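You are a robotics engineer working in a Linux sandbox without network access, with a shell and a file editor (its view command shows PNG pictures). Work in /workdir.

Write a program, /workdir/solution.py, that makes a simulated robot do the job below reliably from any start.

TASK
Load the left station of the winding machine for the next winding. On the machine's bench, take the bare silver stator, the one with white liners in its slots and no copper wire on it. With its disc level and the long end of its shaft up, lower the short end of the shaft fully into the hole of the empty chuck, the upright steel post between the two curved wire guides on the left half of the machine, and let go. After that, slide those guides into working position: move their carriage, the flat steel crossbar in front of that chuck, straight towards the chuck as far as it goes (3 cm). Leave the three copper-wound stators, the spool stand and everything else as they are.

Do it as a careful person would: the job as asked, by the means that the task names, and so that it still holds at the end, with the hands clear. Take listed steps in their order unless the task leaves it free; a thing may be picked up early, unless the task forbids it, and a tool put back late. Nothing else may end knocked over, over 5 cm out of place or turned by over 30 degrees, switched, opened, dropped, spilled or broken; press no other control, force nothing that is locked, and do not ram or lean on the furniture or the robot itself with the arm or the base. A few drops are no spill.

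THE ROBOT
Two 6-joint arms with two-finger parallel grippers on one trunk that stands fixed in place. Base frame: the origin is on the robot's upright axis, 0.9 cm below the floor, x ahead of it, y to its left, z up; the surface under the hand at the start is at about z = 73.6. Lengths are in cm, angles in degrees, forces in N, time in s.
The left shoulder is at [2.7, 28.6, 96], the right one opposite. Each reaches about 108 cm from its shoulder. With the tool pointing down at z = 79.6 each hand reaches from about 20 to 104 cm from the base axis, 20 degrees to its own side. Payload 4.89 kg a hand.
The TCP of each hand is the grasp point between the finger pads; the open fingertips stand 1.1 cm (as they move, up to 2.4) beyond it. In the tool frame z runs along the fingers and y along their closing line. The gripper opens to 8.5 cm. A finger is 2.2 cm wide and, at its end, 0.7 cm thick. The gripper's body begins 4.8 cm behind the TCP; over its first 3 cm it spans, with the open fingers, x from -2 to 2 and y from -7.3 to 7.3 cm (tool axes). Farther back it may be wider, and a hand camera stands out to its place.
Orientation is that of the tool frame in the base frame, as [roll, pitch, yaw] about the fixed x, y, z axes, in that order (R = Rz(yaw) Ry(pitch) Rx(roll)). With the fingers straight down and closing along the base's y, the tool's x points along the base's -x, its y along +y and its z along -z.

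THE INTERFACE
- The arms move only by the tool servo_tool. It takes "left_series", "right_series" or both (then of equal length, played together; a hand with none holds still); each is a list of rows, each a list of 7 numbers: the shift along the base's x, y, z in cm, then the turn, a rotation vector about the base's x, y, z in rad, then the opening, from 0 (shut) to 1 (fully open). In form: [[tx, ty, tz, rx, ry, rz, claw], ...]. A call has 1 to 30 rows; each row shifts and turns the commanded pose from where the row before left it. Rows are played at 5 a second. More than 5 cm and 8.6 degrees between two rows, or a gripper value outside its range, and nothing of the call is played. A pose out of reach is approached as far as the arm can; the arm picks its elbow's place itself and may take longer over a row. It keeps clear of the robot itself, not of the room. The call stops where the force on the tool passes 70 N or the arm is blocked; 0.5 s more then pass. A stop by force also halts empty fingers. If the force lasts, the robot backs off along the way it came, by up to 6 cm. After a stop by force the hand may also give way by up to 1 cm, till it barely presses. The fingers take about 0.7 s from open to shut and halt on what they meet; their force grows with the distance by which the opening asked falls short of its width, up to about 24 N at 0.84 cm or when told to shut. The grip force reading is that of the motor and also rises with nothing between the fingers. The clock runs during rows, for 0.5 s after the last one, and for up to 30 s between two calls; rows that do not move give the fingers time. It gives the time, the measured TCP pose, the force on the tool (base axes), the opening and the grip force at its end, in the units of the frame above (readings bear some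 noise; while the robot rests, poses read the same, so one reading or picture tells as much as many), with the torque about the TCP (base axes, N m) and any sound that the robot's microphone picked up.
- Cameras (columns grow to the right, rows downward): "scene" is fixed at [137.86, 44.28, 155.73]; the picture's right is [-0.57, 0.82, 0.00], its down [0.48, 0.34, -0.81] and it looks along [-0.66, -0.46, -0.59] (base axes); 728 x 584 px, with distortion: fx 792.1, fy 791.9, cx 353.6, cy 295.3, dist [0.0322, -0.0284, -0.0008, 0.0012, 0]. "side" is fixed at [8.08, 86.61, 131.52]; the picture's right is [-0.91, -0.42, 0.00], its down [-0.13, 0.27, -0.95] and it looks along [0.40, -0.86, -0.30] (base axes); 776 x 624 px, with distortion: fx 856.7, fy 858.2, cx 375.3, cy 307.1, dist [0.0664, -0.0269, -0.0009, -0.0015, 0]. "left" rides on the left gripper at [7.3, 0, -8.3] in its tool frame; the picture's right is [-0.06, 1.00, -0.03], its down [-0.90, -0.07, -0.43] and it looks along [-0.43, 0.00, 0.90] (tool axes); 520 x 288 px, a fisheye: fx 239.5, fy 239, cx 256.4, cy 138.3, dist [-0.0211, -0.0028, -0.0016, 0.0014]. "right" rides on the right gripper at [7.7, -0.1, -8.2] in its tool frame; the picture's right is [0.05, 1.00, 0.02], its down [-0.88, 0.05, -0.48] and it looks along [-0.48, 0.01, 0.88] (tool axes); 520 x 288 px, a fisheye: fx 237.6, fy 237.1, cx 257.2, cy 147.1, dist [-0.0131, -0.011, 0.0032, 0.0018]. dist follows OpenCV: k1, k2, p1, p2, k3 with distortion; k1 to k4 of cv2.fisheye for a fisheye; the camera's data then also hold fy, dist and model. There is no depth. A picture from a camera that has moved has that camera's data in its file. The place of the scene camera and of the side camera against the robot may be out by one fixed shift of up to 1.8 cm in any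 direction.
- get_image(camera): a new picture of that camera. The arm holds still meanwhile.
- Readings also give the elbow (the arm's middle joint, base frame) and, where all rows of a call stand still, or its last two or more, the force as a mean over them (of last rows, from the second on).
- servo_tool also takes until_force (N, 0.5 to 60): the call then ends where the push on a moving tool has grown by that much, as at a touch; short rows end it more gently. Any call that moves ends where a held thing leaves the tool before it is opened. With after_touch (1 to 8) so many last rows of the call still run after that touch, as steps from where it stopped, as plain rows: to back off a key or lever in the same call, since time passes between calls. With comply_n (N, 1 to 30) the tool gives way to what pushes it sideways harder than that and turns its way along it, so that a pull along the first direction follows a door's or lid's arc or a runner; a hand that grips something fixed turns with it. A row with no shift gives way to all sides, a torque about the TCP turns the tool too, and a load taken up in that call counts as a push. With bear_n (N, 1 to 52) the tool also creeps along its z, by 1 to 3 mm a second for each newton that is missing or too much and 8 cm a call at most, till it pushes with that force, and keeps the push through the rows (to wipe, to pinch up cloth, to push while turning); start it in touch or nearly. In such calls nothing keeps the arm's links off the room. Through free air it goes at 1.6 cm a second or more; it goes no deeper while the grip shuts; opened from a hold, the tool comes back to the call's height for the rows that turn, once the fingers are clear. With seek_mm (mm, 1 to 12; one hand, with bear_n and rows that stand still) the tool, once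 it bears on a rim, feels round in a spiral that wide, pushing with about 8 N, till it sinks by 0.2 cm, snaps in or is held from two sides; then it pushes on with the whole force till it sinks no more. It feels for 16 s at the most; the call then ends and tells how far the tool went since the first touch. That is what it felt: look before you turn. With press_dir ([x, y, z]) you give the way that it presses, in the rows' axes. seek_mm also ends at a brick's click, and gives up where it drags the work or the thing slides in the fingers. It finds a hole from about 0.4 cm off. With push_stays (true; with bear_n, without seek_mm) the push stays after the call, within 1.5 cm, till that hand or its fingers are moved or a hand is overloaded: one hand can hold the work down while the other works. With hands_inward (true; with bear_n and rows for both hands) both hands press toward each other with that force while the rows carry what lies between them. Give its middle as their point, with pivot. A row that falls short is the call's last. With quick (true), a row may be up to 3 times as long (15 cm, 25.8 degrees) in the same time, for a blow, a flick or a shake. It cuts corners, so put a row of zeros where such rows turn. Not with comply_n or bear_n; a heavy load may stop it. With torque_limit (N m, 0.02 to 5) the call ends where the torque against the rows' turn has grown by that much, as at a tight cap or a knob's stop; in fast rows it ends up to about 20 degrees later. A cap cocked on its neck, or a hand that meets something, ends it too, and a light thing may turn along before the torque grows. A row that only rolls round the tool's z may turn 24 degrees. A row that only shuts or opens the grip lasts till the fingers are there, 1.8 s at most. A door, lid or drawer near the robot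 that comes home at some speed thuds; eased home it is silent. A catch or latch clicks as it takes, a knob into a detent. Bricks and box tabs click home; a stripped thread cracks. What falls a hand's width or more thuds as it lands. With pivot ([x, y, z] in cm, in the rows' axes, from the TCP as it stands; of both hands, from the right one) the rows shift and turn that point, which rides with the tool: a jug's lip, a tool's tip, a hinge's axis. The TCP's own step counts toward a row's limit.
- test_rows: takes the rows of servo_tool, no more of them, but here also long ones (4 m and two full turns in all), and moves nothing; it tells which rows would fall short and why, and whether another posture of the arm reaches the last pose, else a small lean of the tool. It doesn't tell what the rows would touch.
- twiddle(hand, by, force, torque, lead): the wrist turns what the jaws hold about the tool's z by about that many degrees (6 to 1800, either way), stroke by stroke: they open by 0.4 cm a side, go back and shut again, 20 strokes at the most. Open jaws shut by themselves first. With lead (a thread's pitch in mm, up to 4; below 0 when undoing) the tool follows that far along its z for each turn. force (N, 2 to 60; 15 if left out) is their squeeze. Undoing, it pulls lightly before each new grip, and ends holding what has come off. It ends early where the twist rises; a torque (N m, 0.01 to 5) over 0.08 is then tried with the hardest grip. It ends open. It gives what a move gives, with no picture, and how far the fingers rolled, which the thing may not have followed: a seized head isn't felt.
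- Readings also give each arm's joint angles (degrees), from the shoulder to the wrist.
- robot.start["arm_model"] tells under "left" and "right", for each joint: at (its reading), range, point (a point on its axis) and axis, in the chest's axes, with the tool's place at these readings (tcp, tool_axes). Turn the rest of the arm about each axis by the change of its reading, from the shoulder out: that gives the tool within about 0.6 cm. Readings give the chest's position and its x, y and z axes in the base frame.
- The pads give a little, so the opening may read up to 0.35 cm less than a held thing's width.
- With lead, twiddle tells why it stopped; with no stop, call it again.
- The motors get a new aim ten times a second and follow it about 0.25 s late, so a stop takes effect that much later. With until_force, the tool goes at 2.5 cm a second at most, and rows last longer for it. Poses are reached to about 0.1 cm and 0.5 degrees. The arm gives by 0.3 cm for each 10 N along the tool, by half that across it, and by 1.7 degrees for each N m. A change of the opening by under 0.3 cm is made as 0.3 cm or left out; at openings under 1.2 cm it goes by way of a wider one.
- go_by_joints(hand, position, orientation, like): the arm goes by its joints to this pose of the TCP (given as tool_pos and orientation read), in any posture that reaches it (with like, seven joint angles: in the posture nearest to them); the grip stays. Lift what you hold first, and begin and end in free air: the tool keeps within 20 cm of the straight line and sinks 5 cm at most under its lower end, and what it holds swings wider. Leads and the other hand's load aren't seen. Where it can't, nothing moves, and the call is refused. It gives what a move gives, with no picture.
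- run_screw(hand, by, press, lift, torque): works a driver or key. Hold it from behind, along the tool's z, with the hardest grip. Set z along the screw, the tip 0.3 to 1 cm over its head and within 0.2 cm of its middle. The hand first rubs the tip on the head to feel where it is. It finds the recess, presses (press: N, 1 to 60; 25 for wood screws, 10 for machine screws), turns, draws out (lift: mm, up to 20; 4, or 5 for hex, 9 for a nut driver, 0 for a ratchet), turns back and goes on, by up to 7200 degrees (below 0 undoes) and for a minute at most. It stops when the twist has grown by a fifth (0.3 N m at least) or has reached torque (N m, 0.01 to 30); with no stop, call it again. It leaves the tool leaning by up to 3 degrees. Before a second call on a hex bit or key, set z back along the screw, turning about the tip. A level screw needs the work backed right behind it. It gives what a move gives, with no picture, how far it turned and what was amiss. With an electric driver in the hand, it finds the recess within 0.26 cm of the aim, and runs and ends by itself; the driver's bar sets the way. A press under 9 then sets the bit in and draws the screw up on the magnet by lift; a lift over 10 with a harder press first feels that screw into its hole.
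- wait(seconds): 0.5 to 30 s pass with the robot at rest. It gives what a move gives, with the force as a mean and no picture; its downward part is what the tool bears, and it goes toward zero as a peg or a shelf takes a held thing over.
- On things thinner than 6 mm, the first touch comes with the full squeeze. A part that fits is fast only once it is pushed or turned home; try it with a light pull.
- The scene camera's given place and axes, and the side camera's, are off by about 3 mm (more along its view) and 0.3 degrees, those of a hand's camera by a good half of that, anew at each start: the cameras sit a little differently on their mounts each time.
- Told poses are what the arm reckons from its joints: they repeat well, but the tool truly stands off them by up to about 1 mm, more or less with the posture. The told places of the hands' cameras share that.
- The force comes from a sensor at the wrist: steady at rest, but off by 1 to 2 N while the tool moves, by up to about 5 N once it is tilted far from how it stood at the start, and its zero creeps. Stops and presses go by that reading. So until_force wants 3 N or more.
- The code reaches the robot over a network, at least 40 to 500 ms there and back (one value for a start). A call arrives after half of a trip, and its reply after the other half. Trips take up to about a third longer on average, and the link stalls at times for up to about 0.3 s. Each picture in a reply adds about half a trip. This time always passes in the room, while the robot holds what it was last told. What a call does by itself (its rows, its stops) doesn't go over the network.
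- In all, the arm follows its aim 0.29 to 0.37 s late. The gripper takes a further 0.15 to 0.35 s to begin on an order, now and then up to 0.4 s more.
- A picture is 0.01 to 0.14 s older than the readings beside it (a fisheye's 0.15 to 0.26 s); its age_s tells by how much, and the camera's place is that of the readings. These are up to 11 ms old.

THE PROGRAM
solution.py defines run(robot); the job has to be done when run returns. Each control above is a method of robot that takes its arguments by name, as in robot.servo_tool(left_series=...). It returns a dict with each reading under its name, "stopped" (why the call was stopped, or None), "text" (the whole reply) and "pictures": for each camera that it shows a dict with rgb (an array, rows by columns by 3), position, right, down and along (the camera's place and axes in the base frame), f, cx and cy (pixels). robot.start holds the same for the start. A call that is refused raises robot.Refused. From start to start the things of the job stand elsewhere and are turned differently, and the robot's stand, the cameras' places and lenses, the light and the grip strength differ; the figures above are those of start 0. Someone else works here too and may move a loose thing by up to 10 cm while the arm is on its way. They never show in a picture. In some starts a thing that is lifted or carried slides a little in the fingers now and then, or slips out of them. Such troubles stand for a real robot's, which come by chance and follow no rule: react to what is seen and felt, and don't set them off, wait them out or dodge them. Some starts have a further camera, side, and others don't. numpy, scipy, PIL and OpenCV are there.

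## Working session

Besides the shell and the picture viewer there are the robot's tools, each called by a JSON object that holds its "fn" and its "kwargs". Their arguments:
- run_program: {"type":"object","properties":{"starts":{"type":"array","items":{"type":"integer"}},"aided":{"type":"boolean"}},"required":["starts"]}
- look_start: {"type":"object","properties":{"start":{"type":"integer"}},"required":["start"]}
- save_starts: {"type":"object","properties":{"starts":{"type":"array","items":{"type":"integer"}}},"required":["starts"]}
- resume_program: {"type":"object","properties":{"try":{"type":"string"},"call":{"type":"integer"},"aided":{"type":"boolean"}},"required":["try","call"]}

Start 0 reads:
t: 0.0
left_tool_pos: [61.65, 14.54, 102.65]
left_orientation: [180.0, 0.1, 180.0]
left_wrist_force: [0.0, 0.0, 0.0]
left_moment: [0.0, 0.0, 0.0]
left_gripper_width: 8.53
left_grip_force: 0.1
left_joint angles: [13.8, 17.2, 0.0, 87.2, 104.5, 90.0, 13.8]
left_elbow: [17.98, 38.3, 136.59]
right_tool_pos: [56.6, -36.92, 99.58]
right_orientation: [180.0, 0.0, 180.0]
right_wrist_force: [0.0, 0.0, 0.0]
right_moment: [0.0, 0.0, 0.0]
right_gripper_width: 8.53
right_grip_force: 0.1
right_joint angles: [-9.5, 3.6, 0.0, 108.3, 111.9, 90.0, -9.5]
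right_elbow: [8.82, -41.8, 138.4]
chest position: [0.02, 0.0, 96.0]
chest axes: [[1.0, 0.0, 0.0], [0.0, 1.0, 0.0], [0.0, 0.0, 1.0]]
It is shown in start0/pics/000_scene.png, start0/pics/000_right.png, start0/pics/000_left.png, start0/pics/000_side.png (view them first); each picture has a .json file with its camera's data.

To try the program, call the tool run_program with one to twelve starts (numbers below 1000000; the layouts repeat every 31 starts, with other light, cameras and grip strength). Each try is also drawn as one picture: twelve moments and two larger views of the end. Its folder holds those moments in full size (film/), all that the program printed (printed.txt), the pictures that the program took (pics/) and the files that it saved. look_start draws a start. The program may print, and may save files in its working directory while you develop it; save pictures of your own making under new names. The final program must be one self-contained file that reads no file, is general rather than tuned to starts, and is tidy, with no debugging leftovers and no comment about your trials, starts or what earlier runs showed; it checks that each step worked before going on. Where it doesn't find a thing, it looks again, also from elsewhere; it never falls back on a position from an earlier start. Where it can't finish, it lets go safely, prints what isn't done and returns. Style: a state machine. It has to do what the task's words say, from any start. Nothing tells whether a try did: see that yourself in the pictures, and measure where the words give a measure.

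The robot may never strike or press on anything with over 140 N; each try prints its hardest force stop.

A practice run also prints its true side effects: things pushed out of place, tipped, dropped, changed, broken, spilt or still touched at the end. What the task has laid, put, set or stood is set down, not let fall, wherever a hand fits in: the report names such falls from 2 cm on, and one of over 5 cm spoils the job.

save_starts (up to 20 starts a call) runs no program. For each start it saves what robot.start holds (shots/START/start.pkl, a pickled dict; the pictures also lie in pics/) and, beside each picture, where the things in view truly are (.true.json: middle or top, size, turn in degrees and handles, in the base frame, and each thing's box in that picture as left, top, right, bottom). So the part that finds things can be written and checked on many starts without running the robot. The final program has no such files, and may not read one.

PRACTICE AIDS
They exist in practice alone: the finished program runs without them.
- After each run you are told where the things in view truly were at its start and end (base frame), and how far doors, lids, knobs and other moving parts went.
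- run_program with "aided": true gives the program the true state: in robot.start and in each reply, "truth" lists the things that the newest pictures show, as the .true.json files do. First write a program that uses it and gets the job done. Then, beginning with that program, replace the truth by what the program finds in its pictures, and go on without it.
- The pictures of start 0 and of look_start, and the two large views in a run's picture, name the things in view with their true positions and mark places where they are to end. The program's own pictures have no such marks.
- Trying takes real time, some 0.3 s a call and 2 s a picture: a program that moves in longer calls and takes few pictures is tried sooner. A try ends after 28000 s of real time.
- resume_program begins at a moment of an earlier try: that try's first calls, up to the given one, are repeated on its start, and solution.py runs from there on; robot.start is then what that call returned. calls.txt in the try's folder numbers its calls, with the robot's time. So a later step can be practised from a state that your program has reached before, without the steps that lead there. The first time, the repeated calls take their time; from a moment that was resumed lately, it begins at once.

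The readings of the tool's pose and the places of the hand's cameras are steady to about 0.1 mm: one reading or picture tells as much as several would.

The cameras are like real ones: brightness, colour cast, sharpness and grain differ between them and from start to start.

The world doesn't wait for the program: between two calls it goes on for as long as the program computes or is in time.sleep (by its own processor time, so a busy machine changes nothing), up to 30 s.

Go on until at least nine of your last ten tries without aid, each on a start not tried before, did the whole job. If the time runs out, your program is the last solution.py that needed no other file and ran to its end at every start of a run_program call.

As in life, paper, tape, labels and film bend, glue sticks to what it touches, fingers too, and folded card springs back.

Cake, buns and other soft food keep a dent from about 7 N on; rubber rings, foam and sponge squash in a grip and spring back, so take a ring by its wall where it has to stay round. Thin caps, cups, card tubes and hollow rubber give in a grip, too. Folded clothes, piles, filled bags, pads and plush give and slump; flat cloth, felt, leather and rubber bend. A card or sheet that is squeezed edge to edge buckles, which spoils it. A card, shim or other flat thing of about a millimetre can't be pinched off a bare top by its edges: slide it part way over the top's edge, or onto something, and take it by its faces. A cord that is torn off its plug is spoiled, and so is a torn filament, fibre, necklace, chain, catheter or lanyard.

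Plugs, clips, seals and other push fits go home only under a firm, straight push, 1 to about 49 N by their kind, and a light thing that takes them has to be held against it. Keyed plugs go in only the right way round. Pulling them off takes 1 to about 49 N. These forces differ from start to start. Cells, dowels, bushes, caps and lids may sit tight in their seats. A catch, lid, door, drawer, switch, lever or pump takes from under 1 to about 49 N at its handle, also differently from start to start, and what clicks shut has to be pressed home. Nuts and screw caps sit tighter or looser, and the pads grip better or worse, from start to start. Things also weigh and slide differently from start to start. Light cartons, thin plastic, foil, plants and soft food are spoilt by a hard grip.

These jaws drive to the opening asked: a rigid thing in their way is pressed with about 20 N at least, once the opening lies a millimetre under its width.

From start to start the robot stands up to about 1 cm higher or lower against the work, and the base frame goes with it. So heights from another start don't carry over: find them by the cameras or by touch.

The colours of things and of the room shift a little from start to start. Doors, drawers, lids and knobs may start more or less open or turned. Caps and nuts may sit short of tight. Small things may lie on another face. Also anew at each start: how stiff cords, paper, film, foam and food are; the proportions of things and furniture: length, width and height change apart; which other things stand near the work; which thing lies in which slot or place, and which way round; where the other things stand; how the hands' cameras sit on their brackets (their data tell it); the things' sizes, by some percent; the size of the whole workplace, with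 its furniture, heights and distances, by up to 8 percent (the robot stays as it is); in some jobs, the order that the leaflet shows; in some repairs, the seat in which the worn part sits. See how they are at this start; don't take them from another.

```bash
cd /workdir; ls -laR . | head -60; cat start0/pics/*.json
```

```text
.:
total 16
drwxr-xr-x  4 agent agent 4096 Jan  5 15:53 .
drwxr-xr-x 22 root  root  4096 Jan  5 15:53 ..
drwxr-xr-x  2 agent agent 4096 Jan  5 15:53 pics
drwxr-xr-x  3 agent agent 4096 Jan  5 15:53 start0

./pics:
total 8
drwxr-xr-x 2 agent agent 4096 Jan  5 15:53 .
drwxr-xr-x 4 agent agent 4096 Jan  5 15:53 ..

./start0:
total 12
drwxr-xr-x 3 agent agent 4096 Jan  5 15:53 .
drwxr-xr-x 4 agent agent 4096 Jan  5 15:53 ..
drwxr-xr-x 2 agent agent 4096 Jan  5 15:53 pics

./start0/pics:
total 1764
drwxr-xr-x 2 agent agent   4096 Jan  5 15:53 .
drwxr-xr-x 3 agent agent   4096 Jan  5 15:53 ..
-rw-r--r-- 1 agent agent    270 Jan  1  1970 000_left.json
-rw-r--r-- 1 agent agent 264636 Jan  1  1970 000_left.png
-rw-r--r-- 1 agent agent    273 Jan  1  1970 000_right.json
-rw-r--r-- 1 agent agent 254323 Jan  1  1970 000_right.png
-rw-r--r-- 1 agent agent    274 Jan  1  1970 000_scene.json
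-rw-r--r-- 1 agent agent 577873 Jan  1  1970 000_scene.png
-rw-r--r-- 1 agent agent    276 Jan  1  1970 000_side.json
-rw-r--r-- 1 agent agent 673518 Jan  1  1970 000_side.png
{"position": [54.22, 14.67, 110.94], "right": [0.0606, 0.9977, 0.0307], "down": [0.899, -0.068, 0.4328], "along": [0.4339, 0.0013, -0.901], "f": 239.5, "cx": 256.4, "cy": 138.3, "fy": 239.0, "dist": [-0.0211, -0.0028, -0.0016, 0.0014], "model": "fisheye", "age_s": 0.25}{"position": [48.95, -36.87, 107.78], "right": [-0.0502, 0.9985, -0.0212], "down": [0.8773, 0.0542, 0.477], "along": [0.4774, 0.0055, -0.8787], "f": 237.6, "cx": 257.2, "cy": 147.1, "fy": 237.1, "dist": [-0.0131, -0.011, 0.0032, 0.0018], "model": "fisheye", "age_s": 0.223}{"position": [137.86, 44.28, 155.73], "right": [-0.5721, 0.8202, 0.0], "down": [0.4811, 0.3356, -0.8099], "along": [-0.6643, -0.4634, -0.5866], "f": 792.1, "cx": 353.6, "cy": 295.3, "fy": 791.9, "dist": [0.0322, -0.0284, -0.0008, 0.0012, 0], "model": "radial", "age_s": 0.1}{"position": [8.08, 86.61, 131.52], "right": [-0.9073, -0.4205, 0.0], "down": [-0.1272, 0.2744, -0.9532], "along": [0.4008, -0.8648, -0.3024], "f": 856.7, "cx": 375.3, "cy": 307.1, "fy": 858.2, "dist": [0.0664, -0.0269, -0.0009, -0.0015, 0], "model": "radial", "age_s": 0.124}
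```

View /workdir/start0/pics/000_scene.png

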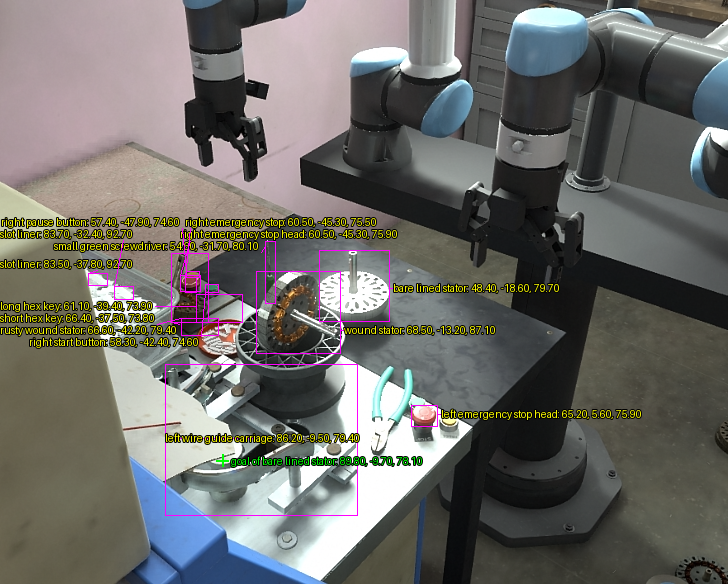

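View /workdir/start0/pics/000_left.png

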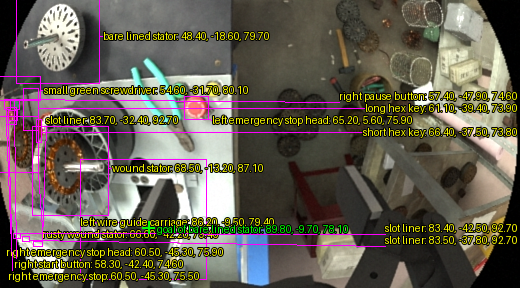

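View /workdir/start0/pics/000_right.png

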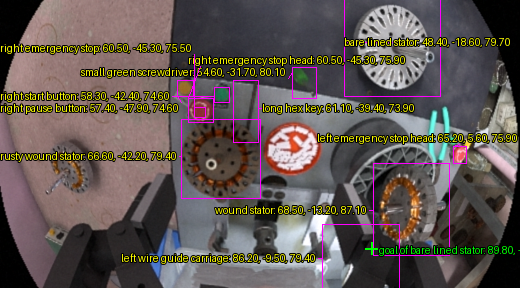

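View /workdir/start0/pics/000_side.png

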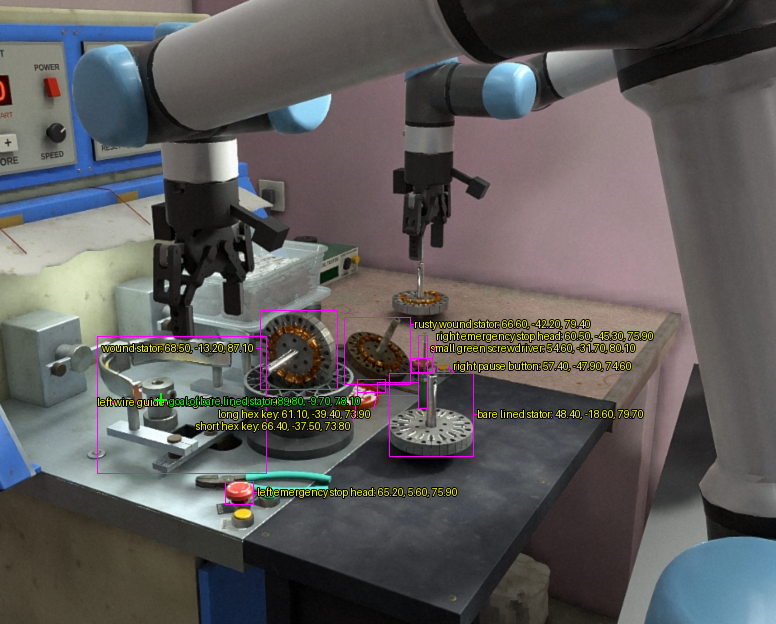

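{"fn": "save_starts", "kwargs": {"starts": [0,1,2,3,4,5,6,7,8,9,10,11,12,13,14,15,16,17,18,19]}}

```text
shots/0: start.pkl, pics/000_scene.true.json, pics/000_right.true.json, pics/000_left.true.json, pics/000_side.true.json
shots/1: start.pkl, pics/000_scene.true.json, pics/000_right.true.json, pics/000_left.true.json, pics/000_side.true.json
shots/2: start.pkl, pics/000_scene.true.json, pics/000_right.true.json, pics/000_left.true.json, pics/000_side.true.json
shots/3: start.pkl, pics/000_scene.true.json, pics/000_right.true.json, pics/000_left.true.json, pics/000_side.true.json
shots/4: start.pkl, pics/000_scene.true.json, pics/000_right.true.json, pics/000_left.true.json, pics/000_side.true.json
shots/5: start.pkl, pics/000_scene.true.json, pics/000_right.true.json, pics/000_left.true.json, pics/000_side.true.json
shots/6: start.pkl, pics/000_scene.true.json, pics/000_right.true.json, pics/000_left.true.json, pics/000_side.true.json
shots/7: start.pkl, pics/000_scene.true.json, pics/000_right.true.json, pics/000_left.true.json, pics/000_side.true.json
shots/8: start.pkl, pics/000_scene.true.json, pics/000_right.true.json, pics/000_left.true.json, pics/000_side.true.json
shots/9: start.pkl, pics/000_scene.true.json, pics/000_right.true.json, pics/000_left.true.json, pics/000_side.true.json
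shots/10: start.pkl, pics/000_scene.true.json, pics/000_right.true.json, pics/000_left.true.json, pics/000_side.true.json
shots/11: start.pkl, pics/000_scene.true.json, pics/000_right.true.json, pics/000_left.true.json, pics/000_side.true.json
shots/12: start.pkl, pics/000_scene.true.json, pics/000_right.true.json, pics/000_left.true.json, pics/000_side.true.json
shots/13: start.pkl, pics/000_scene.true.json, pics/000_right.true.json, pics/000_left.true.json, pics/000_side.true.json
shots/14: start.pkl, pics/000_scene.true.json, pics/000_right.true.json, pics/000_left.true.json, pics/000_side.true.json
shots/15: start.pkl, pics/000_scene.true.json, pics/000_right.true.json, pics/000_left.true.json, pics/000_side.true.json
shots/16: start.pkl, pics/000_scene.true.json, pics/000_right.true.json, pics/000_left.true.json, pics/000_side.true.json
shots/17: start.pkl, pics/000_scene.true.json, pics/000_right.true.json, pics/000_left.true.json, pics/000_side.true.json
shots/18: start.pkl, pics/000_scene.true.json, pics/000_right.true.json, pics/000_left.true.json, pics/000_side.true.json
shots/19: start.pkl, pics/000_scene.true.json, pics/000_right.true.json, pics/000_left.true.json, pics/000_side.true.json
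```

```bash
cd /workdir; ls shots/0 shots/0/pics; for c in scene left right side; do echo $c; cat shots/0/pics/000_$c.true.json; echo; done; python3 -c "
import pickle
s=pickle.load(open('shots/0/start.pkl','rb'))
for k,v in s.items():
    if k=='pictures':
        for c,p in v.items(): print(c,{kk:(vv if kk!='rgb' else vv.shape) for kk,vv in p.items()})
    else: print(k,v)
"; nproc; free -g; python3 -c "import cv2,scipy,numpy;print(cv2.__version__,scipy.__version__,numpy.__version__)"; pip list 2>/dev/null
```

```text
shots/0:
pics
start.pkl

shots/0/pics:
000_left.json
000_left.png
000_left.true.json
000_right.json
000_right.png
000_right.true.json
000_scene.json
000_scene.png
000_scene.true.json
000_side.json
000_side.png
000_side.true.json
scene
{"time_s": 0.0, "things": [{"name": "bare lined stator", "centre": [48.4, -18.6, 79.7], "size": [12.1, 12.1, 12.2], "yaw": -24.0, "tilt": 0, "foot_top_z": [73.6, 85.9], "box": [319, 250, 389, 321]}, {"name": "left chuck bore", "top": [89.8, -9.7, 78.1], "size": [1.5, 1.5], "yaw": -95.0}, {"name": "left wire guide carriage", "centre": [86.2, -9.5, 79.4], "handles": [[79.3, -4.4, 75.0]], "moves": "slides", "axis": [1.0, -0.08, 0.0], "now": 0.0, "shut_open": [0.0, 2.9], "box": [165, 364, 357, 515]}, {"name": "small green screwdriver", "centre": [54.6, -31.7, 80.1], "size": [12.9, 1.6, 1.6], "yaw": -120.0, "tilt": 90, "foot_top_z": [73.6, 86.6], "box": [265, 241, 275, 303]}, {"name": "right emergency stop head", "centre": [60.5, -45.3, 75.9], "handles": [[60.5, -45.3, 76.1]], "moves": "turns", "axis": [0.0, 0.0, -1.0], "pivot": [60.5, -45.3, 76.5], "now": -0.0, "shut_open": [0.0, 45.0], "box": [180, 275, 200, 291]}, {"name": "rusty wound stator", "centre": [66.6, -42.2, 79.4], "size": [12.1, 12.1, 12.2], "yaw": -163.0, "tilt":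 27, "foot_top_z": [70.5, 88.3], "box": [171, 253, 208, 322]}, {"name": "right start button", "centre": [58.3, -42.4, 74.6], "moves": "slides", "axis": [0.0, 0.0, -1.0], "now": -0.0, "shut_open": [0.0, 0.4], "box": [205, 284, 218, 292]}, {"name": "right emergency stop", "centre": [60.5, -45.3, 75.5], "handles": [[60.5, -45.3, 76.6]], "moves": "slides", "axis": [0.0, 0.0, -1.0], "now": -0.0, "shut_open": [0.0, 0.5], "box": [185, 277, 196, 292]}, {"name": "long hex key", "centre": [61.1, -39.4, 73.9], "size": [10.3, 3.3, 0.5], "yaw": 173.0, "tilt": 0, "foot_top_z": [73.6, 74.1], "box": [196, 294, 242, 322]}, {"name": "right pause button", "centre": [57.4, -47.9, 74.6], "moves": "slides", "axis": [0.0, 0.0, -1.0], "now": -0.0, "shut_open": [0.0, 0.4], "box": [186, 271, 199, 277]}, {"name": "wound stator", "centre": [68.5, -13.2, 87.1], "size": [12.1, 12.1, 12.2], "yaw": 127.0, "tilt": 91, "foot_top_z": [80.9, 93.3], "box": [256, 271, 340, 353]}, {"name": "slot liner", "centre": [83.5, -37.8, 92.7], "size": [3.1, 1.1, 0.3], "yaw": -95.0, "tilt": 0, "foot_top_z": [92.6, 92.8], "box": [88, 273, 107, 285]}, {"name": "short hex key", "centre": [66.4, -37.5, 73.8], "size": [6.1, 2.1, 0.3], "yaw": 169.0, "tilt": 0, "foot_top_z": [73.6, 73.9], "box": [181, 318, 218, 335]}, {"name": "slot liner", "centre": [83.4, -42.5, 92.7], "size": [3.1, 1.1, 0.3], "yaw": -107.0, "tilt": 0, "foot_top_z": [92.6, 92.8]}, {"name": "slot liner", "centre": [83.7, -32.4, 92.7], "size": [3.1, 1.1, 0.3], "yaw": -99.0, "tilt": 0, "foot_top_z": [92.6, 92.8], "box": [114, 286, 133, 299]}, {"name": "left emergency stop head", "centre": [65.2, 5.6, 75.9], "handles": [[65.2, 5.6, 76.1]], "moves": "turns", "axis": [0.0, 0.0, -1.0], "pivot": [65.2, 5.6, 76.5], "now": -0.0, "shut_open": [0.0, 45.0], "box": [411,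 405, 437, 426]}]}
left
{"time_s": 0.0, "things": [{"name": "bare lined stator", "centre": [48.4, -18.6, 79.7], "size": [12.1, 12.1, 12.2], "yaw": -24.0, "tilt": 0, "foot_top_z": [73.6, 85.9], "box": [16, -13, 99, 83]}, {"name": "left chuck bore", "top": [89.8, -9.7, 78.1], "size": [1.5, 1.5], "yaw": -95.0}, {"name": "left wire guide carriage", "centre": [86.2, -9.5, 79.4], "handles": [[79.3, -4.4, 75.0]], "moves": "slides", "axis": [1.0, -0.08, 0.0], "now": 0.0, "shut_open": [0.0, 2.9], "box": [80, 159, 206, 279]}, {"name": "small green screwdriver", "centre": [54.6, -31.7, 80.1], "size": [12.9, 1.6, 1.6], "yaw": -120.0, "tilt": 90, "foot_top_z": [73.6, 86.6], "box": [-4, 76, 40, 100]}, {"name": "right emergency stop head", "centre": [60.5, -45.3, 75.9], "handles": [[60.5, -45.3, 76.1]], "moves": "turns", "axis": [0.0, 0.0, -1.0], "pivot": [60.5, -45.3, 76.5], "now": -0.0, "shut_open": [0.0, 45.0], "box": [6, 107, 16, 124]}, {"name": "rusty wound stator", "centre": [66.6, -42.2, 79.4], "size": [12.1, 12.1, 12.2], "yaw": -163.0, "tilt": 27, "foot_top_z": [70.5, 88.3], "box": [-3, 116, 38, 172]}, {"name": "right start button", "centre": [58.3, -42.4, 74.6], "moves": "slides", "axis": [0.0, 0.0, -1.0], "now": -0.0, "shut_open": [0.0, 0.4], "box": [14, 99, 19, 109]}, {"name": "right emergency stop", "centre": [60.5, -45.3, 75.5], "handles": [[60.5, -45.3, 76.6]], "moves": "slides", "axis": [0.0, 0.0, -1.0], "now": -0.0, "shut_open": [0.0, 0.5], "box": [8, 110, 17, 120]}, {"name": "long hex key", "centre": [61.1, -39.4, 73.9], "size": [10.3, 3.3, 0.5], "yaw": 173.0, "tilt": 0, "foot_top_z": [73.6, 74.1], "box": [23, 88, 38, 130]}, {"name": "right pause button", "centre": [57.4, -47.9, 74.6], "moves": "slides", "axis": [0.0, 0.0, -1.0], "now": -0.0, "shut_open": [0.0, 0.4], "box":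 [4, 99, 10, 109]}, {"name": "wound stator", "centre": [68.5, -13.2, 87.1], "size": [12.1, 12.1, 12.2], "yaw": 127.0, "tilt": 91, "foot_top_z": [80.9, 93.3], "box": [32, 126, 108, 215]}, {"name": "slot liner", "centre": [83.5, -37.8, 92.7], "size": [3.1, 1.1, 0.3], "yaw": -95.0, "tilt": 0, "foot_top_z": [92.6, 92.8], "box": [22, 236, 29, 241]}, {"name": "short hex key", "centre": [66.4, -37.5, 73.8], "size": [6.1, 2.1, 0.3], "yaw": 169.0, "tilt": 0, "foot_top_z": [73.6, 73.9], "box": [36, 119, 41, 142]}, {"name": "slot liner", "centre": [83.4, -42.5, 92.7], "size": [3.1, 1.1, 0.3], "yaw": -107.0, "tilt": 0, "foot_top_z": [92.6, 92.8], "box": [13, 233, 20, 238]}, {"name": "slot liner", "centre": [83.7, -32.4, 92.7], "size": [3.1, 1.1, 0.3], "yaw": -99.0, "tilt": 0, "foot_top_z": [92.6, 92.8], "box": [33, 241, 42, 246]}, {"name": "left emergency stop head", "centre": [65.2, 5.6, 75.9], "handles": [[65.2, 5.6, 76.1]], "moves": "turns", "axis": [0.0, 0.0, -1.0], "pivot": [65.2, 5.6, 76.5], "now": -0.0, "shut_open": [0.0, 45.0], "box": [184, 96, 208, 119]}]}
right
{"time_s": 0.0, "things": [{"name": "bare lined stator", "centre": [48.4, -18.6, 79.7], "size": [12.1, 12.1, 12.2], "yaw": -24.0, "tilt": 0, "foot_top_z": [73.6, 85.9], "box": [344, -6, 440, 96]}, {"name": "left chuck bore", "top": [89.8, -9.7, 78.1], "size": [1.5, 1.5], "yaw": -95.0}, {"name": "left wire guide carriage", "centre": [86.2, -9.5, 79.4], "handles": [[79.3, -4.4, 75.0]], "moves": "slides", "axis": [1.0, -0.08, 0.0], "now": 0.0, "shut_open": [0.0, 2.9], "box": [322, 224, 399, 298]}, {"name": "small green screwdriver", "centre": [54.6, -31.7, 80.1], "size": [12.9, 1.6, 1.6], "yaw": -120.0, "tilt": 90, "foot_top_z": [73.6, 86.6], "box": [292, 67, 316, 98]}, {"name": "right emergency stop head", "centre": [60.5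, -45.3, 75.9], "handles": [[60.5, -45.3, 76.1]], "moves": "turns", "axis": [0.0, 0.0, -1.0], "pivot": [60.5, -45.3, 76.5], "now": -0.0, "shut_open": [0.0, 45.0], "box": [188, 98, 213, 122]}, {"name": "rusty wound stator", "centre": [66.6, -42.2, 79.4], "size": [12.1, 12.1, 12.2], "yaw": -163.0, "tilt": 27, "foot_top_z": [70.5, 88.3], "box": [181, 119, 260, 198]}, {"name": "right start button", "centre": [58.3, -42.4, 74.6], "moves": "slides", "axis": [0.0, 0.0, -1.0], "now": -0.0, "shut_open": [0.0, 0.4], "box": [214, 87, 229, 102]}, {"name": "right emergency stop", "centre": [60.5, -45.3, 75.5], "handles": [[60.5, -45.3, 76.6]], "moves": "slides", "axis": [0.0, 0.0, -1.0], "now": -0.0, "shut_open": [0.0, 0.5], "box": [194, 107, 205, 117]}, {"name": "long hex key", "centre": [61.1, -39.4, 73.9], "size": [10.3, 3.3, 0.5], "yaw": 173.0, "tilt": 0, "foot_top_z": [73.6, 74.1], "box": [233, 80, 258, 142]}, {"name": "right pause button", "centre": [57.4, -47.9, 74.6], "moves": "slides", "axis": [0.0, 0.0, -1.0], "now": -0.0, "shut_open": [0.0, 0.4], "box": [177, 80, 193, 96]}, {"name": "wound stator", "centre": [68.5, -13.2, 87.1], "size": [12.1, 12.1, 12.2], "yaw": 127.0, "tilt": 91, "foot_top_z": [80.9, 93.3], "box": [373, 163, 449, 255]}, {"name": "slot liner", "centre": [83.5, -37.8, 92.7], "size": [3.1, 1.1, 0.3], "yaw": -95.0, "tilt": 0, "foot_top_z": [92.6, 92.8]}, {"name": "short hex key", "centre": [66.4, -37.5, 73.8], "size": [6.1, 2.1, 0.3], "yaw": 169.0, "tilt": 0, "foot_top_z": [73.6, 73.9]}, {"name": "slot liner", "centre": [83.4, -42.5, 92.7], "size": [3.1, 1.1, 0.3], "yaw": -107.0, "tilt": 0, "foot_top_z": [92.6, 92.8]}, {"name": "slot liner", "centre": [83.7, -32.4, 92.7], "size": [3.1, 1.1, 0.3], "yaw": -99.0, "tilt": 0, "foot_top_z": [92.6, 92.8]}, {"name":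 "left emergency stop head", "centre": [65.2, 5.6, 75.9], "handles": [[65.2, 5.6, 76.1]], "moves": "turns", "axis": [0.0, 0.0, -1.0], "pivot": [65.2, 5.6, 76.5], "now": -0.0, "shut_open": [0.0, 45.0], "box": [453, 146, 466, 163]}]}
side
{"time_s": 0.0, "things": [{"name": "bare lined stator", "centre": [48.4, -18.6, 79.7], "size": [12.1, 12.1, 12.2], "yaw": -24.0, "tilt": 0, "foot_top_z": [73.6, 85.9], "box": [389, 373, 473, 456]}, {"name": "left chuck bore", "top": [89.8, -9.7, 78.1], "size": [1.5, 1.5], "yaw": -95.0}, {"name": "left wire guide carriage", "centre": [86.2, -9.5, 79.4], "handles": [[79.3, -4.4, 75.0]], "moves": "slides", "axis": [1.0, -0.08, 0.0], "now": 0.0, "shut_open": [0.0, 2.9], "box": [97, 336, 266, 473]}, {"name": "small green screwdriver", "centre": [54.6, -31.7, 80.1], "size": [12.9, 1.6, 1.6], "yaw": -120.0, "tilt": 90, "foot_top_z": [73.6, 86.6], "box": [418, 335, 427, 408]}, {"name": "right emergency stop head", "centre": [60.5, -45.3, 75.9], "handles": [[60.5, -45.3, 76.1]], "moves": "turns", "axis": [0.0, 0.0, -1.0], "pivot": [60.5, -45.3, 76.5], "now": -0.0, "shut_open": [0.0, 45.0], "box": [411, 358, 432, 372]}, {"name": "rusty wound stator", "centre": [66.6, -42.2, 79.4], "size": [12.1, 12.1, 12.2], "yaw": -163.0, "tilt": 27, "foot_top_z": [70.5, 88.3], "box": [344, 317, 410, 384]}, {"name": "right start button", "centre": [58.3, -42.4, 74.6], "moves": "slides", "axis": [0.0, 0.0, -1.0], "now": -0.0, "shut_open": [0.0, 0.4]}, {"name": "right emergency stop", "centre": [60.5, -45.3, 75.5], "handles": [[60.5, -45.3, 76.6]], "moves": "slides", "axis": [0.0, 0.0, -1.0], "now": -0.0, "shut_open": [0.0, 0.5]}, {"name": "long hex key", "centre": [61.1, -39.4, 73.9], "size": [10.3, 3.3, 0.5], "yaw": 173.0, "tilt": 0, "foot_top_z": [73.6, 74.1], "box":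 [377, 382, 418, 395]}, {"name": "right pause button", "centre": [57.4, -47.9, 74.6], "moves": "slides", "axis": [0.0, 0.0, -1.0], "now": -0.0, "shut_open": [0.0, 0.4], "box": [437, 365, 449, 371]}, {"name": "wound stator", "centre": [68.5, -13.2, 87.1], "size": [12.1, 12.1, 12.2], "yaw": 127.0, "tilt": 91, "foot_top_z": [80.9, 93.3], "box": [260, 310, 337, 389]}, {"name": "slot liner", "centre": [83.5, -37.8, 92.7], "size": [3.1, 1.1, 0.3], "yaw": -95.0, "tilt": 0, "foot_top_z": [92.6, 92.8]}, {"name": "short hex key", "centre": [66.4, -37.5, 73.8], "size": [6.1, 2.1, 0.3], "yaw": 169.0, "tilt": 0, "foot_top_z": [73.6, 73.9], "box": [357, 379, 385, 392]}, {"name": "slot liner", "centre": [83.4, -42.5, 92.7], "size": [3.1, 1.1, 0.3], "yaw": -107.0, "tilt": 0, "foot_top_z": [92.6, 92.8]}, {"name": "slot liner", "centre": [83.7, -32.4, 92.7], "size": [3.1, 1.1, 0.3], "yaw": -99.0, "tilt": 0, "foot_top_z": [92.6, 92.8]}, {"name": "left emergency stop head", "centre": [65.2, 5.6, 75.9], "handles": [[65.2, 5.6, 76.1]], "moves": "turns", "axis": [0.0, 0.0, -1.0], "pivot": [65.2, 5.6, 76.5], "now": -0.0, "shut_open": [0.0, 45.0], "box": [225, 481, 253, 504]}]}
stopped None
text t: 0.0
left_tool_pos: [61.65, 14.54, 102.65]
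left_orientation: [180.0, 0.1, 180.0]
left_wrist_force: [0.0, 0.0, 0.0]
left_moment: [0.0, 0.0, 0.0]
left_gripper_width: 8.53
left_grip_force: 0.1
left_joint angles: [13.8, 17.2, 0.0, 87.2, 104.5, 90.0, 13.8]
left_elbow: [17.98, 38.3, 136.59]
right_tool_pos: [56.6, -36.92, 99.58]
right_orientation: [180.0, 0.0, 180.0]
right_wrist_force: [0.0, 0.0, 0.0]
right_moment: [0.0, 0.0, 0.0]
right_gripper_width: 8.53
right_grip_force: 0.1
right_joint angles: [-9.5, 3.6, 0.0, 108.3, 111.9, 90.0, -9.5]
right_elbow: [8.82, -41.8, 138.4]
chest position: [0.02, 0.0, 96.0]
chest axes: [[1.0, 0.0, 0.0], [0.0, 1.0, 0.0], [0.0, 0.0, 1.0]]
t 0.0
left_tool_pos [61.65, 14.54, 102.65]
left_orientation [180.0, 0.1, 180.0]
left_wrist_force [0.0, 0.0, 0.0]
left_moment [0.0, 0.0, 0.0]
left_gripper_width 8.53
left_grip_force 0.1
left_joint angles [13.8, 17.2, 0.0, 87.2, 104.5, 90.0, 13.8]
left_elbow [17.98, 38.3, 136.59]
right_tool_pos [56.6, -36.92, 99.58]
right_orientation [180.0, 0.0, 180.0]
right_wrist_force [0.0, 0.0, 0.0]
right_moment [0.0, 0.0, 0.0]
right_gripper_width 8.53
right_grip_force 0.1
right_joint angles [-9.5, 3.6, 0.0, 108.3, 111.9, 90.0, -9.5]
right_elbow [8.82, -41.8, 138.4]
chest position [0.02, 0.0, 96.0]
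chest axes [[1.0, 0.0, 0.0], [0.0, 1.0, 0.0], [0.0, 0.0, 1.0]]
scene {'position': array([137.86,  44.28, 155.73]), 'right': array([-0.5721,  0.8202,  0.    ]), 'down': array([ 0.4811,  0.3356, -0.8099]), 'along': array([-0.6643, -0.4634, -0.5866]), 'f': 792.1, 'cx': 353.6, 'cy': 295.3, 'fy': 791.9, 'dist': array([ 0.0322, -0.0284, -0.0008,  0.0012,  0.    ]), 'model': 'radial', 'age_s': 0.1, 'rgb': (584, 728, 3)}
right {'position': array([ 48.95, -36.87, 107.78]), 'right': array([-0.0502,  0.9985, -0.0212]), 'down': array([0.8773, 0.0542, 0.477 ]), 'along': array([ 0.4774,  0.0055, -0.8787]), 'f': 237.6, 'cx': 257.2, 'cy': 147.1, 'fy': 237.1, 'dist': array([-0.0131, -0.011 ,  0.0032,  0.0018]), 'model': 'fisheye', 'age_s': 0.223, 'rgb': (288, 520, 3)}
left {'position': array([ 54.22,  14.67, 110.94]), 'right': array([0.0606, 0.9977, 0.0307]), 'down': array([ 0.899 , -0.068 ,  0.4328]), 'along': array([ 0.4339,  0.0013, -0.901 ]), 'f': 239.5, 'cx': 256.4, 'cy': 138.3, 'fy': 239.0, 'dist': array([-0.0211, -0.0028, -0.0016,  0.0014]), 'model': 'fisheye', 'age_s': 0.25, 'rgb': (288, 520, 3)}
side {'position': array([  8.08,  86.61, 131.52]), 'right': array([-0.9073, -0.4205,  0.    ]), 'down': array([-0.1272,  0.2744, -0.9532]), 'along': array([ 0.4008, -0.8648, -0.3024]), 'f': 856.7, 'cx': 375.3, 'cy': 307.1, 'fy': 858.2, 'dist': array([ 0.0664, -0.0269, -0.0009, -0.0015,  0.    ]), 'model': 'radial', 'age_s': 0.124, 'rgb': (624, 776, 3)}
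arm_model {'left': {'at': [13.79, 17.22, 0.0, 87.19, 104.52, 90.04, 13.76], 'range': [[-170.0, 170.0], [-95.0, 112.0], [0.0, 0.0], [2.0, 164.0], [-66.0, 273.0], [-170.0, 170.0], [-175.0, 175.0]], 'point': [[6.0, 42.0, 0.0], [2.71, 28.6, 0.0], [2.71, 28.6, 0.0], [18.05, 38.32, 40.6], [54.92, 29.27, 30.85], [51.89, 16.93, 30.85], [61.63, 14.55, 20.87]], 'axis': [[0.0, 0.0, -1.0], [0.2384, 0.9712, 0.0], [0.0, 0.0, 0.0], [0.2384, 0.9712, 0.0], [-0.2384, -0.9712, 0.0], [0.9712, -0.2384, 0.0021], [-0.0022, -0.0003, 1.0]], 'slides': [False, False, False, False, False, False, False], 'tcp': [61.66, 14.56, 6.66], 'tool_axes': [[-1.0, 0.0006, -0.0022], [0.0006, 1.0, 0.0003], [0.0022, 0.0003, -1.0]]}, 'right': {'at': [-9.53, 3.63, 0.0, 108.27, 111.87, 89.99, -9.51], 'range': [[-170.0, 170.0], [-95.0, 112.0], [0.0, 0.0], [2.0, 164.0], [-66.0, 273.0], [-170.0, 170.0], [-175.0, 175.0]], 'point': [[6.0, -42.0, 0.0], [8.28, -28.39, 0.0], [8.28, -28.39, 0.0], [8.77, -41.76, 42.41], [44.64, -47.78, 27.79], [46.74, -35.25, 27.79], [56.6, -36.9, 17.79]], 'axis': [[0.0, 0.0, 1.0], [0.1655, 0.9862, 0.0], [0.0, 0.0, 0.0], [0.1655, 0.9862, 0.0], [-0.1655, -0.9862, 0.0], [-0.9862, 0.1655, 0.0005], [-0.0005, 0.0002, -1.0]], 'slides': [False, False, False, False, False, False, False], 'tcp': [56.59, -36.9, 3.58], 'tool_axes': [[-1.0, 0.0004, 0.0005], [0.0004, 1.0, 0.0002], [-0.0005, 0.0002, -1.0]]}}
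2
               total        used        free      shared  buff/cache   available
Mem:               3           0           3           0           0           3
Swap:              0           0           0
4.12.0 1.16.1 2.3.5
```

```bash
cd /workdir; cat > util.py <<'EOF'
import pickle, json, glob, numpy as np, cv2
def load(n): return pickle.load(open(f'/workdir/shots/{n}/start.pkl','rb'))
def truth(n):
    d={}
    for f in glob.glob(f'/workdir/shots/{n}/pics/*.true.json'):
        for t in json.load(open(f))['things']: d[t['name']]=t
    return d
EOF
python3 -c "
from util import *
for n in range(20):
    s=load(n); t=truth(n)
    b=t.get('bare lined stator'); c=t.get('left chuck bore'); k=t.get('left wire guide carriage')
    print(n, list(s['pictures']), s['left_tool_pos'], s['left_orientation'], s['right_tool_pos'], s['pictures']['scene']['position'])
    print('   ',b and (b['centre'],b['size'],b['tilt'],b['foot_top_z']))
    print('   ',c and (c['top'],c['size'],c['yaw']))
    print('   ',k and (k['centre'],k['handles'],k['axis'],k['now'],k['shut_open']))
    w=t.get('wound stator'); print('   ',w and (w['centre'],w['tilt'],w['foot_top_z']))
    print('   ',sorted(t))
"
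```

```text
0 ['scene', 'right', 'left', 'side'] [61.65, 14.54, 102.65] [180.0, 0.1, 180.0] [56.6, -36.92, 99.58] [137.86  44.28 155.73]
    ([48.4, -18.6, 79.7], [12.1, 12.1, 12.2], 0, [73.6, 85.9])
    ([89.8, -9.7, 78.1], [1.5, 1.5], -95.0)
    ([86.2, -9.5, 79.4], [[79.3, -4.4, 75.0]], [1.0, -0.08, 0.0], 0.0, [0.0, 2.9])
    ([68.5, -13.2, 87.1], 91, [80.9, 93.3])
    ['bare lined stator', 'left chuck bore', 'left emergency stop head', 'left wire guide carriage', 'long hex key', 'right emergency stop', 'right emergency stop head', 'right pause button', 'right start button', 'rusty wound stator', 'short hex key', 'slot liner', 'small green screwdriver', 'wound stator']
1 ['scene', 'right', 'left', 'side'] [60.68, 31.52, 99.49] [-180.0, 0.0, 180.0] [57.47, -16.98, 98.07] [104.62 -25.95 147.32]
    ([35.0, 9.2, 77.0], [11.9, 11.9, 12.0], 0, [71.0, 83.1])
    ([86.6, 3.0, 75.4], [1.5, 1.5], -91.0)
    ([83.1, 3.1, 76.7], [[76.0, 7.7, 72.3]], [1.0, -0.02, 0.0], 0.0, [0.0, 2.8])
    ([65.9, -1.6, 84.3], 91, [78.2, 90.4])
    ['bare lined stator', 'grey spool stand', 'left chuck bore', 'left wire guide carriage', 'long hex key', 'orange wedge dish', 'rusty wound stator', 'slot liner', 'slot liner clump', 'slot wedge', 'small green screwdriver', 'wound stator']
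2 ['scene', 'right', 'left', 'side'] [68.96, 33.59, 102.54] [179.9, 0.0, 180.0] [64.91, -18.49, 101.53] [104.88  25.21 152.16]
    ([32.3, -10.0, 78.9], [12.3, 12.3, 12.4], 0, [72.7, 85.1])
    ([81.2, 11.2, 77.2], [1.5, 1.5], -90.0)
    ([77.6, 11.2, 78.6], [[70.2, 15.7, 74.0]], [1.0, 0.0, 0.0], 0.0, [0.0, 2.9])
    None
    ['bare lined stator', 'left chuck bore', 'left wire guide carriage', 'slot liner', 'slot liner clump']
3 ['scene', 'right', 'left', 'side'] [52.64, 19.24, 115.36] [-180.0, 0.0, -180.0] [54.79, -32.96, 112.46] [117.79 -28.81 158.88]
    ([53.3, -8.0, 87.9], [13.6, 13.6, 13.7], 0, [81.1, 94.8])
    ([95.9, -13.3, 86.1], [1.7, 1.7], -95.0)
    ([92.0, -13.0, 87.5], [[84.2, -7.2, 82.6]], [1.0, -0.09, 0.0], 0.0, [0.0, 3.2])
    ([72.1, -17.0, 96.2], 91, [89.2, 103.1])
    ['bare lined stator', 'grey spool stand', 'left chuck bore', 'left pause button', 'left wire guide carriage', 'long hex key', 'orange wedge dish', 'right emergency stop', 'right emergency stop head', 'right start button', 'rusty wound stator', 'slot liner', 'small green screwdriver', 'wound stator']
4 ['scene', 'right', 'left', 'side'] [58.46, 18.29, 105.8] [180.0, 0.0, -180.0] [61.3, -33.48, 102.5] [111.54 -46.51 138.38]
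    ([40.2, -3.9, 77.3], [12.0, 12.0, 12.1], 0, [71.3, 83.4])
    ([89.5, -3.6, 75.7], [1.5, 1.5], -91.0)
    ([86.0, -3.6, 77.0], [[78.9, 1.1, 72.6]], [1.0, -0.02, 0.0], 0.0, [0.0, 2.8])
    ([68.8, -8.2, 84.6], 91, [78.5, 90.7])
    ['bare lined stator', 'left chuck bore', 'left wire guide carriage', 'right emergency stop', 'right emergency stop head', 'right start button', 'rusty wound stator', 'slot liner', 'slot liner clump', 'wound stator']
5 ['scene', 'right', 'left', 'side'] [65.31, 21.72, 107.37] [-180.0, 0.0, -180.0] [64.08, -34.66, 106.38] [ 98.2  -39.77 155.95]
    ([45.1, -2.3, 76.5], [11.8, 11.8, 11.9], 0, [70.6, 82.5])
    ([89.5, -4.6, 74.9], [1.5, 1.5], -92.0)
    ([86.1, -4.6, 76.2], [[79.1, 0.0, 71.9]], [1.0, -0.03, 0.0], 0.0, [0.0, 2.8])
    None
    ['bare lined stator', 'left chuck bore', 'left wire guide carriage', 'slot liner', 'slot liner clump']
6 ['scene', 'right', 'left', 'side'] [64.23, 28.27, 103.67] [180.0, 0.0, -180.0] [57.6, -30.07, 98.16] [111.06 -50.34 142.99]
    ([45.2, -42.1, 77.7], [11.9, 11.9, 12.0], 0, [71.7, 83.7])
    ([85.1, 3.4, 76.1], [1.5, 1.5], -88.0)
    ([81.7, 3.2, 77.4], [[74.3, 7.4, 73.0]], [1.0, 0.04, 0.0], 0.0, [0.0, 2.8])
    None
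    ['bare lined stator', 'left chuck bore', 'left wire guide carriage', 'long hex key', 'right emergency stop', 'right emergency stop head', 'right pause button', 'right start button', 'rusty wound stator', 'slot liner', 'slot liner clump', 'small green screwdriver']
7 ['scene', 'right', 'left', 'side'] [52.58, 19.42, 106.86] [-180.0, 0.0, -180.0] [56.89, -21.93, 103.11] [105.13 -31.34 154.98]
    ([49.8, 2.8, 79.6], [12.3, 12.3, 12.4], 0, [73.5, 85.8])
    ([93.2, 0.1, 78.0], [1.5, 1.5], -91.0)
    ([89.7, 0.1, 79.3], [[82.3, 4.9, 74.8]], [1.0, -0.02, 0.0], 0.0, [0.0, 2.9])
    ([72.0, -4.6, 87.1], 91, [80.8, 93.4])
    ['bare lined stator', 'grey spool stand', 'left chuck bore', 'left wire guide carriage', 'orange wedge dish', 'right emergency stop', 'right emergency stop head', 'right start button', 'rusty wound stator', 'short hex key', 'slot liner', 'slot wedge', 'small green screwdriver', 'wound stator']
8 ['scene', 'right', 'left', 'side'] [51.71, 21.63, 112.47] [180.0, 0.0, 180.0] [52.59, -19.31, 111.91] [116.25 -23.16 161.28]
    ([55.6, 1.1, 88.1], [13.5, 13.5, 13.6], 0, [81.2, 94.9])
    ([98.4, -1.8, 86.2], [1.7, 1.7], -93.0)
    ([94.4, -1.6, 87.7], [[86.5, 3.9, 82.7]], [1.0, -0.06, 0.0], 0.0, [0.0, 3.2])
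    ([74.8, -6.2, 96.3], 91, [89.4, 103.2])
    ['bare lined stator', 'grey spool stand', 'left chuck bore', 'left emergency stop', 'left emergency stop head', 'left pause button', 'left start button', 'left wire guide carriage', 'long hex key', 'orange wedge dish', 'right emergency stop', 'right emergency stop head', 'right start button', 'rusty wound stator', 'small green screwdriver', 'wound stator']
9 ['scene', 'right', 'left', 'side'] [51.94, 21.06, 116.18] [180.0, 0.0, -180.0] [50.49, -24.37, 113.29] [103.97  42.82 156.08]
    ([34.2, 2.4, 86.8], [13.4, 13.4, 13.5], 0, [80.0, 93.6])
    ([90.9, -9.4, 85.0], [1.7, 1.7], -97.0)
    ([87.0, -8.9, 86.4], [[79.6, -3.0, 81.5]], [0.99, -0.12, 0.0], 0.0, [0.0, 3.2])
    ([67.3, -12.2, 94.9], 91, [88.1, 101.8])
    ['bare lined stator', 'grey spool stand', 'left chuck bore', 'left emergency stop', 'left emergency stop head', 'left pause button', 'left wire guide carriage', 'long hex key', 'orange wedge dish', 'right start button', 'slot liner', 'small green screwdriver', 'wound stator']
10 ['scene', 'right', 'left', 'side'] [62.04, 22.0, 110.9] [180.0, 0.1, 179.9] [53.11, -17.94, 111.39] [116.55  47.14 144.92]
    ([39.1, -10.5, 85.7], [13.2, 13.2, 13.3], 0, [79.1, 92.4])
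    ([96.1, -1.7, 83.9], [1.7, 1.7], -89.0)
    ([92.2, -1.8, 85.4], [[84.1, 3.0, 80.5]], [1.0, 0.02, 0.0], 0.0, [0.0, 3.1])
    ([73.4, -7.7, 93.8], 91, [87.0, 100.5])
    ['bare lined stator', 'cutting pliers', 'cutting pliers handle', 'grey spool stand', 'left chuck bore', 'left emergency stop', 'left emergency stop head', 'left pause button', 'left start button', 'left wire guide carriage', 'long hex key', 'orange wedge dish', 'right start button', 'slot liner', 'small green screwdriver', 'wound stator']
11 ['scene', 'right', 'left', 'side'] [61.09, 33.92, 106.34] [-180.0, 0.0, -180.0] [56.22, -23.38, 109.3] [111.7   14.86 157.47]
    ([46.2, -8.1, 81.1], [12.3, 12.3, 12.4], 0, [74.8, 87.3])
    ([92.2, 4.2, 79.4], [1.6, 1.6], -88.0)
    ([88.6, 4.0, 80.7], [[81.0, 8.3, 76.2]], [1.0, 0.04, 0.0], 0.0, [0.0, 2.9])
    ([71.2, -1.9, 88.6], 91, [82.3, 94.9])
    ['bare lined stator', 'left chuck bore', 'left emergency stop', 'left emergency stop head', 'left pause button', 'left start button', 'left wire guide carriage', 'long hex key', 'right emergency stop head', 'right start button', 'rusty wound stator', 'slot liner', 'small green screwdriver', 'wound stator']
12 ['scene', 'right', 'left', 'side'] [62.22, 34.85, 100.97] [180.0, 0.0, -180.0] [63.01, -18.49, 106.32] [ 10.44  57.29 136.8 ]
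    ([51.4, 1.2, 76.2], [11.7, 11.7, 11.8], 0, [70.3, 82.1])
    ([91.4, -1.7, 74.7], [1.5, 1.5], -93.0)
    ([88.0, -1.5, 75.9], [[81.1, 3.2, 71.6]], [1.0, -0.05, 0.0], 0.0, [0.0, 2.8])
    ([71.0, -5.6, 83.4], 91, [77.4, 89.3])
    ['bare lined stator', 'grey spool stand', 'left chuck bore', 'left wire guide carriage', 'slot liner', 'slot liner clump', 'wound stator']
13 ['scene', 'right', 'left', 'side'] [54.2, 14.33, 101.08] [-180.0, 0.0, -180.0] [58.61, -32.67, 101.47] [101.52  -6.11 164.02]
    ([37.5, -15.6, 77.4], [11.8, 11.8, 11.9], 0, [71.5, 83.4])
    ([89.1, -8.4, 75.8], [1.5, 1.5], -94.0)
    ([85.6, -8.2, 77.1], [[78.8, -3.3, 72.8]], [1.0, -0.07, 0.0], 0.0, [0.0, 2.8])
    ([68.5, -12.0, 84.6], 91, [78.6, 90.6])
    ['bare lined stator', 'left chuck bore', 'left wire guide carriage', 'right emergency stop head', 'right start button', 'rusty wound stator', 'slot liner', 'small green screwdriver', 'wound stator']
14 ['scene', 'right', 'left', 'side'] [50.15, 25.0, 114.82] [180.0, 0.0, 179.9] [53.74, -15.77, 117.48] [101.95 -11.04 171.04]
    ([47.0, -6.6, 88.6], [13.7, 13.7, 13.8], 0, [81.7, 95.5])
    ([91.2, 14.3, 86.7], [1.7, 1.7], -83.0)
    ([87.2, 13.8, 88.2], [[78.4, 17.9, 83.2]], [0.99, 0.12, 0.0], 0.0, [0.0, 3.2])
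    ([68.4, 5.8, 96.9], 91, [89.9, 103.9])
    ['bare lined stator', 'cutting pliers', 'cutting pliers handle', 'left chuck bore', 'left emergency stop', 'left emergency stop head', 'left pause button', 'left start button', 'left wire guide carriage', 'right start button', 'slot liner', 'slot wedge', 'small green screwdriver', 'wound stator']
15 ['scene', 'right', 'left', 'side'] [57.02, 25.59, 104.34] [-179.9, 0.0, -179.9] [60.76, -34.96, 97.66] [107.02  -8.61 155.75]
    ([35.7, -24.0, 77.6], [12.0, 12.0, 12.1], 0, [71.6, 83.7])
    ([86.5, 1.4, 76.0], [1.5, 1.5], -92.0)
    ([82.9, 1.5, 77.3], [[75.8, 6.2, 72.9]], [1.0, -0.03, 0.0], 0.0, [0.0, 2.8])
    None
    ['bare lined stator', 'left chuck bore', 'left wire guide carriage', 'right emergency stop', 'right emergency stop head', 'right pause button', 'right start button', 'rusty wound stator', 'slot liner', 'slot liner clump']
16 ['scene', 'right', 'left', 'side'] [53.43, 25.71, 108.27] [180.0, 0.0, 180.0] [51.93, -21.06, 106.56] [105.62 -42.27 145.46]
    ([48.6, 15.3, 75.7], [11.7, 11.7, 11.8], 0, [69.8, 81.7])
    ([92.9, -3.1, 74.2], [1.5, 1.5], -94.0)
    ([89.5, -2.9, 75.4], [[82.8, 2.0, 71.1]], [1.0, -0.08, 0.0], 0.0, [0.0, 2.8])
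    ([72.4, -6.5, 82.9], 91, [76.9, 88.9])
    ['bare lined stator', 'grey spool stand', 'left chuck bore', 'left pause button', 'left wire guide carriage', 'long hex key', 'orange wedge dish', 'right emergency stop', 'right emergency stop head', 'right start button', 'rusty wound stator', 'slot liner', 'small green screwdriver', 'wound stator']
17 ['scene', 'right', 'left', 'side'] [66.48, 33.53, 103.8] [-180.0, 0.1, -180.0] [67.52, -29.21, 99.97] [104.37  36.88 156.61]
    ([42.0, -28.7, 77.7], [12.1, 12.1, 12.2], 0, [71.6, 83.8])
    ([91.8, 10.8, 76.1], [1.5, 1.5], -85.0)
    ([88.2, 10.4, 77.4], [[80.5, 14.3, 72.9]], [1.0, 0.09, 0.0], 0.0, [0.0, 2.9])
    None
    ['bare lined stator', 'left chuck bore', 'left wire guide carriage', 'long hex key', 'right emergency stop', 'right emergency stop head', 'right pause button', 'right start button', 'rusty wound stator', 'slot liner', 'slot liner clump', 'small green screwdriver']
18 ['scene', 'right', 'left', 'side'] [52.58, 19.41, 108.54] [180.0, 0.0, 180.0] [62.58, -32.7, 106.79] [107.2   44.05 134.15]
    ([47.1, -24.2, 79.0], [12.0, 12.0, 12.1], 0, [72.9, 85.0])
    ([91.9, -7.9, 77.4], [1.5, 1.5], -96.0)
    ([88.4, -7.5, 78.6], [[81.6, -2.3, 74.2]], [0.99, -0.1, 0.0], 0.0, [0.0, 2.8])
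    ([70.8, -10.8, 86.3], 91, [80.1, 92.4])
    ['bare lined stator', 'left chuck bore', 'left wire guide carriage', 'slot liner', 'slot liner clump', 'wound stator']
19 ['scene', 'right', 'left', 'side'] [61.42, 24.82, 98.31] [-179.7, -0.1, -179.8] [58.77, -21.9, 106.85] [ 94.72  54.84 139.95]
    ([47.1, -32.1, 78.8], [12.2, 12.2, 12.2], 0, [72.7, 85.0])
    ([91.1, 11.9, 77.2], [1.5, 1.5], -85.0)
    ([87.5, 11.5, 78.5], [[79.8, 15.4, 74.0]], [1.0, 0.09, 0.0], 0.0, [0.0, 2.9])
    ([70.7, 4.9, 86.2], 91, [80.0, 92.4])
    ['bare lined stator', 'cutting pliers', 'cutting pliers handle', 'grey spool stand', 'left chuck bore', 'left emergency stop', 'left emergency stop head', 'left pause button', 'left start button', 'left wire guide carriage', 'right emergency stop', 'right emergency stop head', 'right start button', 'slot liner', 'small green screwdriver', 'wound stator']
```

```bash
cd /workdir; mkdir -p v; python3 -c "
from util import *
for cam,sz in (('scene',(620,500)),('side',(620,500))):
  for k in range(2):
    ims=[]
    for n in range(k*9,k*9+9):
        s=load(n)
        im=cv2.resize(s['pictures'][cam]['rgb'],sz) if cam in s['pictures'] else np.zeros((sz[1],sz[0],3),np.uint8)
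        cv2.putText(im,str(n),(10,30),0,1,(255,255,0),2); ims.append(im)
    m=np.vstack([np.hstack(ims[i*3:i*3+3]) for i in range(3)])
    cv2.imwrite(f'v/{cam}{k}.png',m[...,::-1])
"
```

```text
(no output)
```

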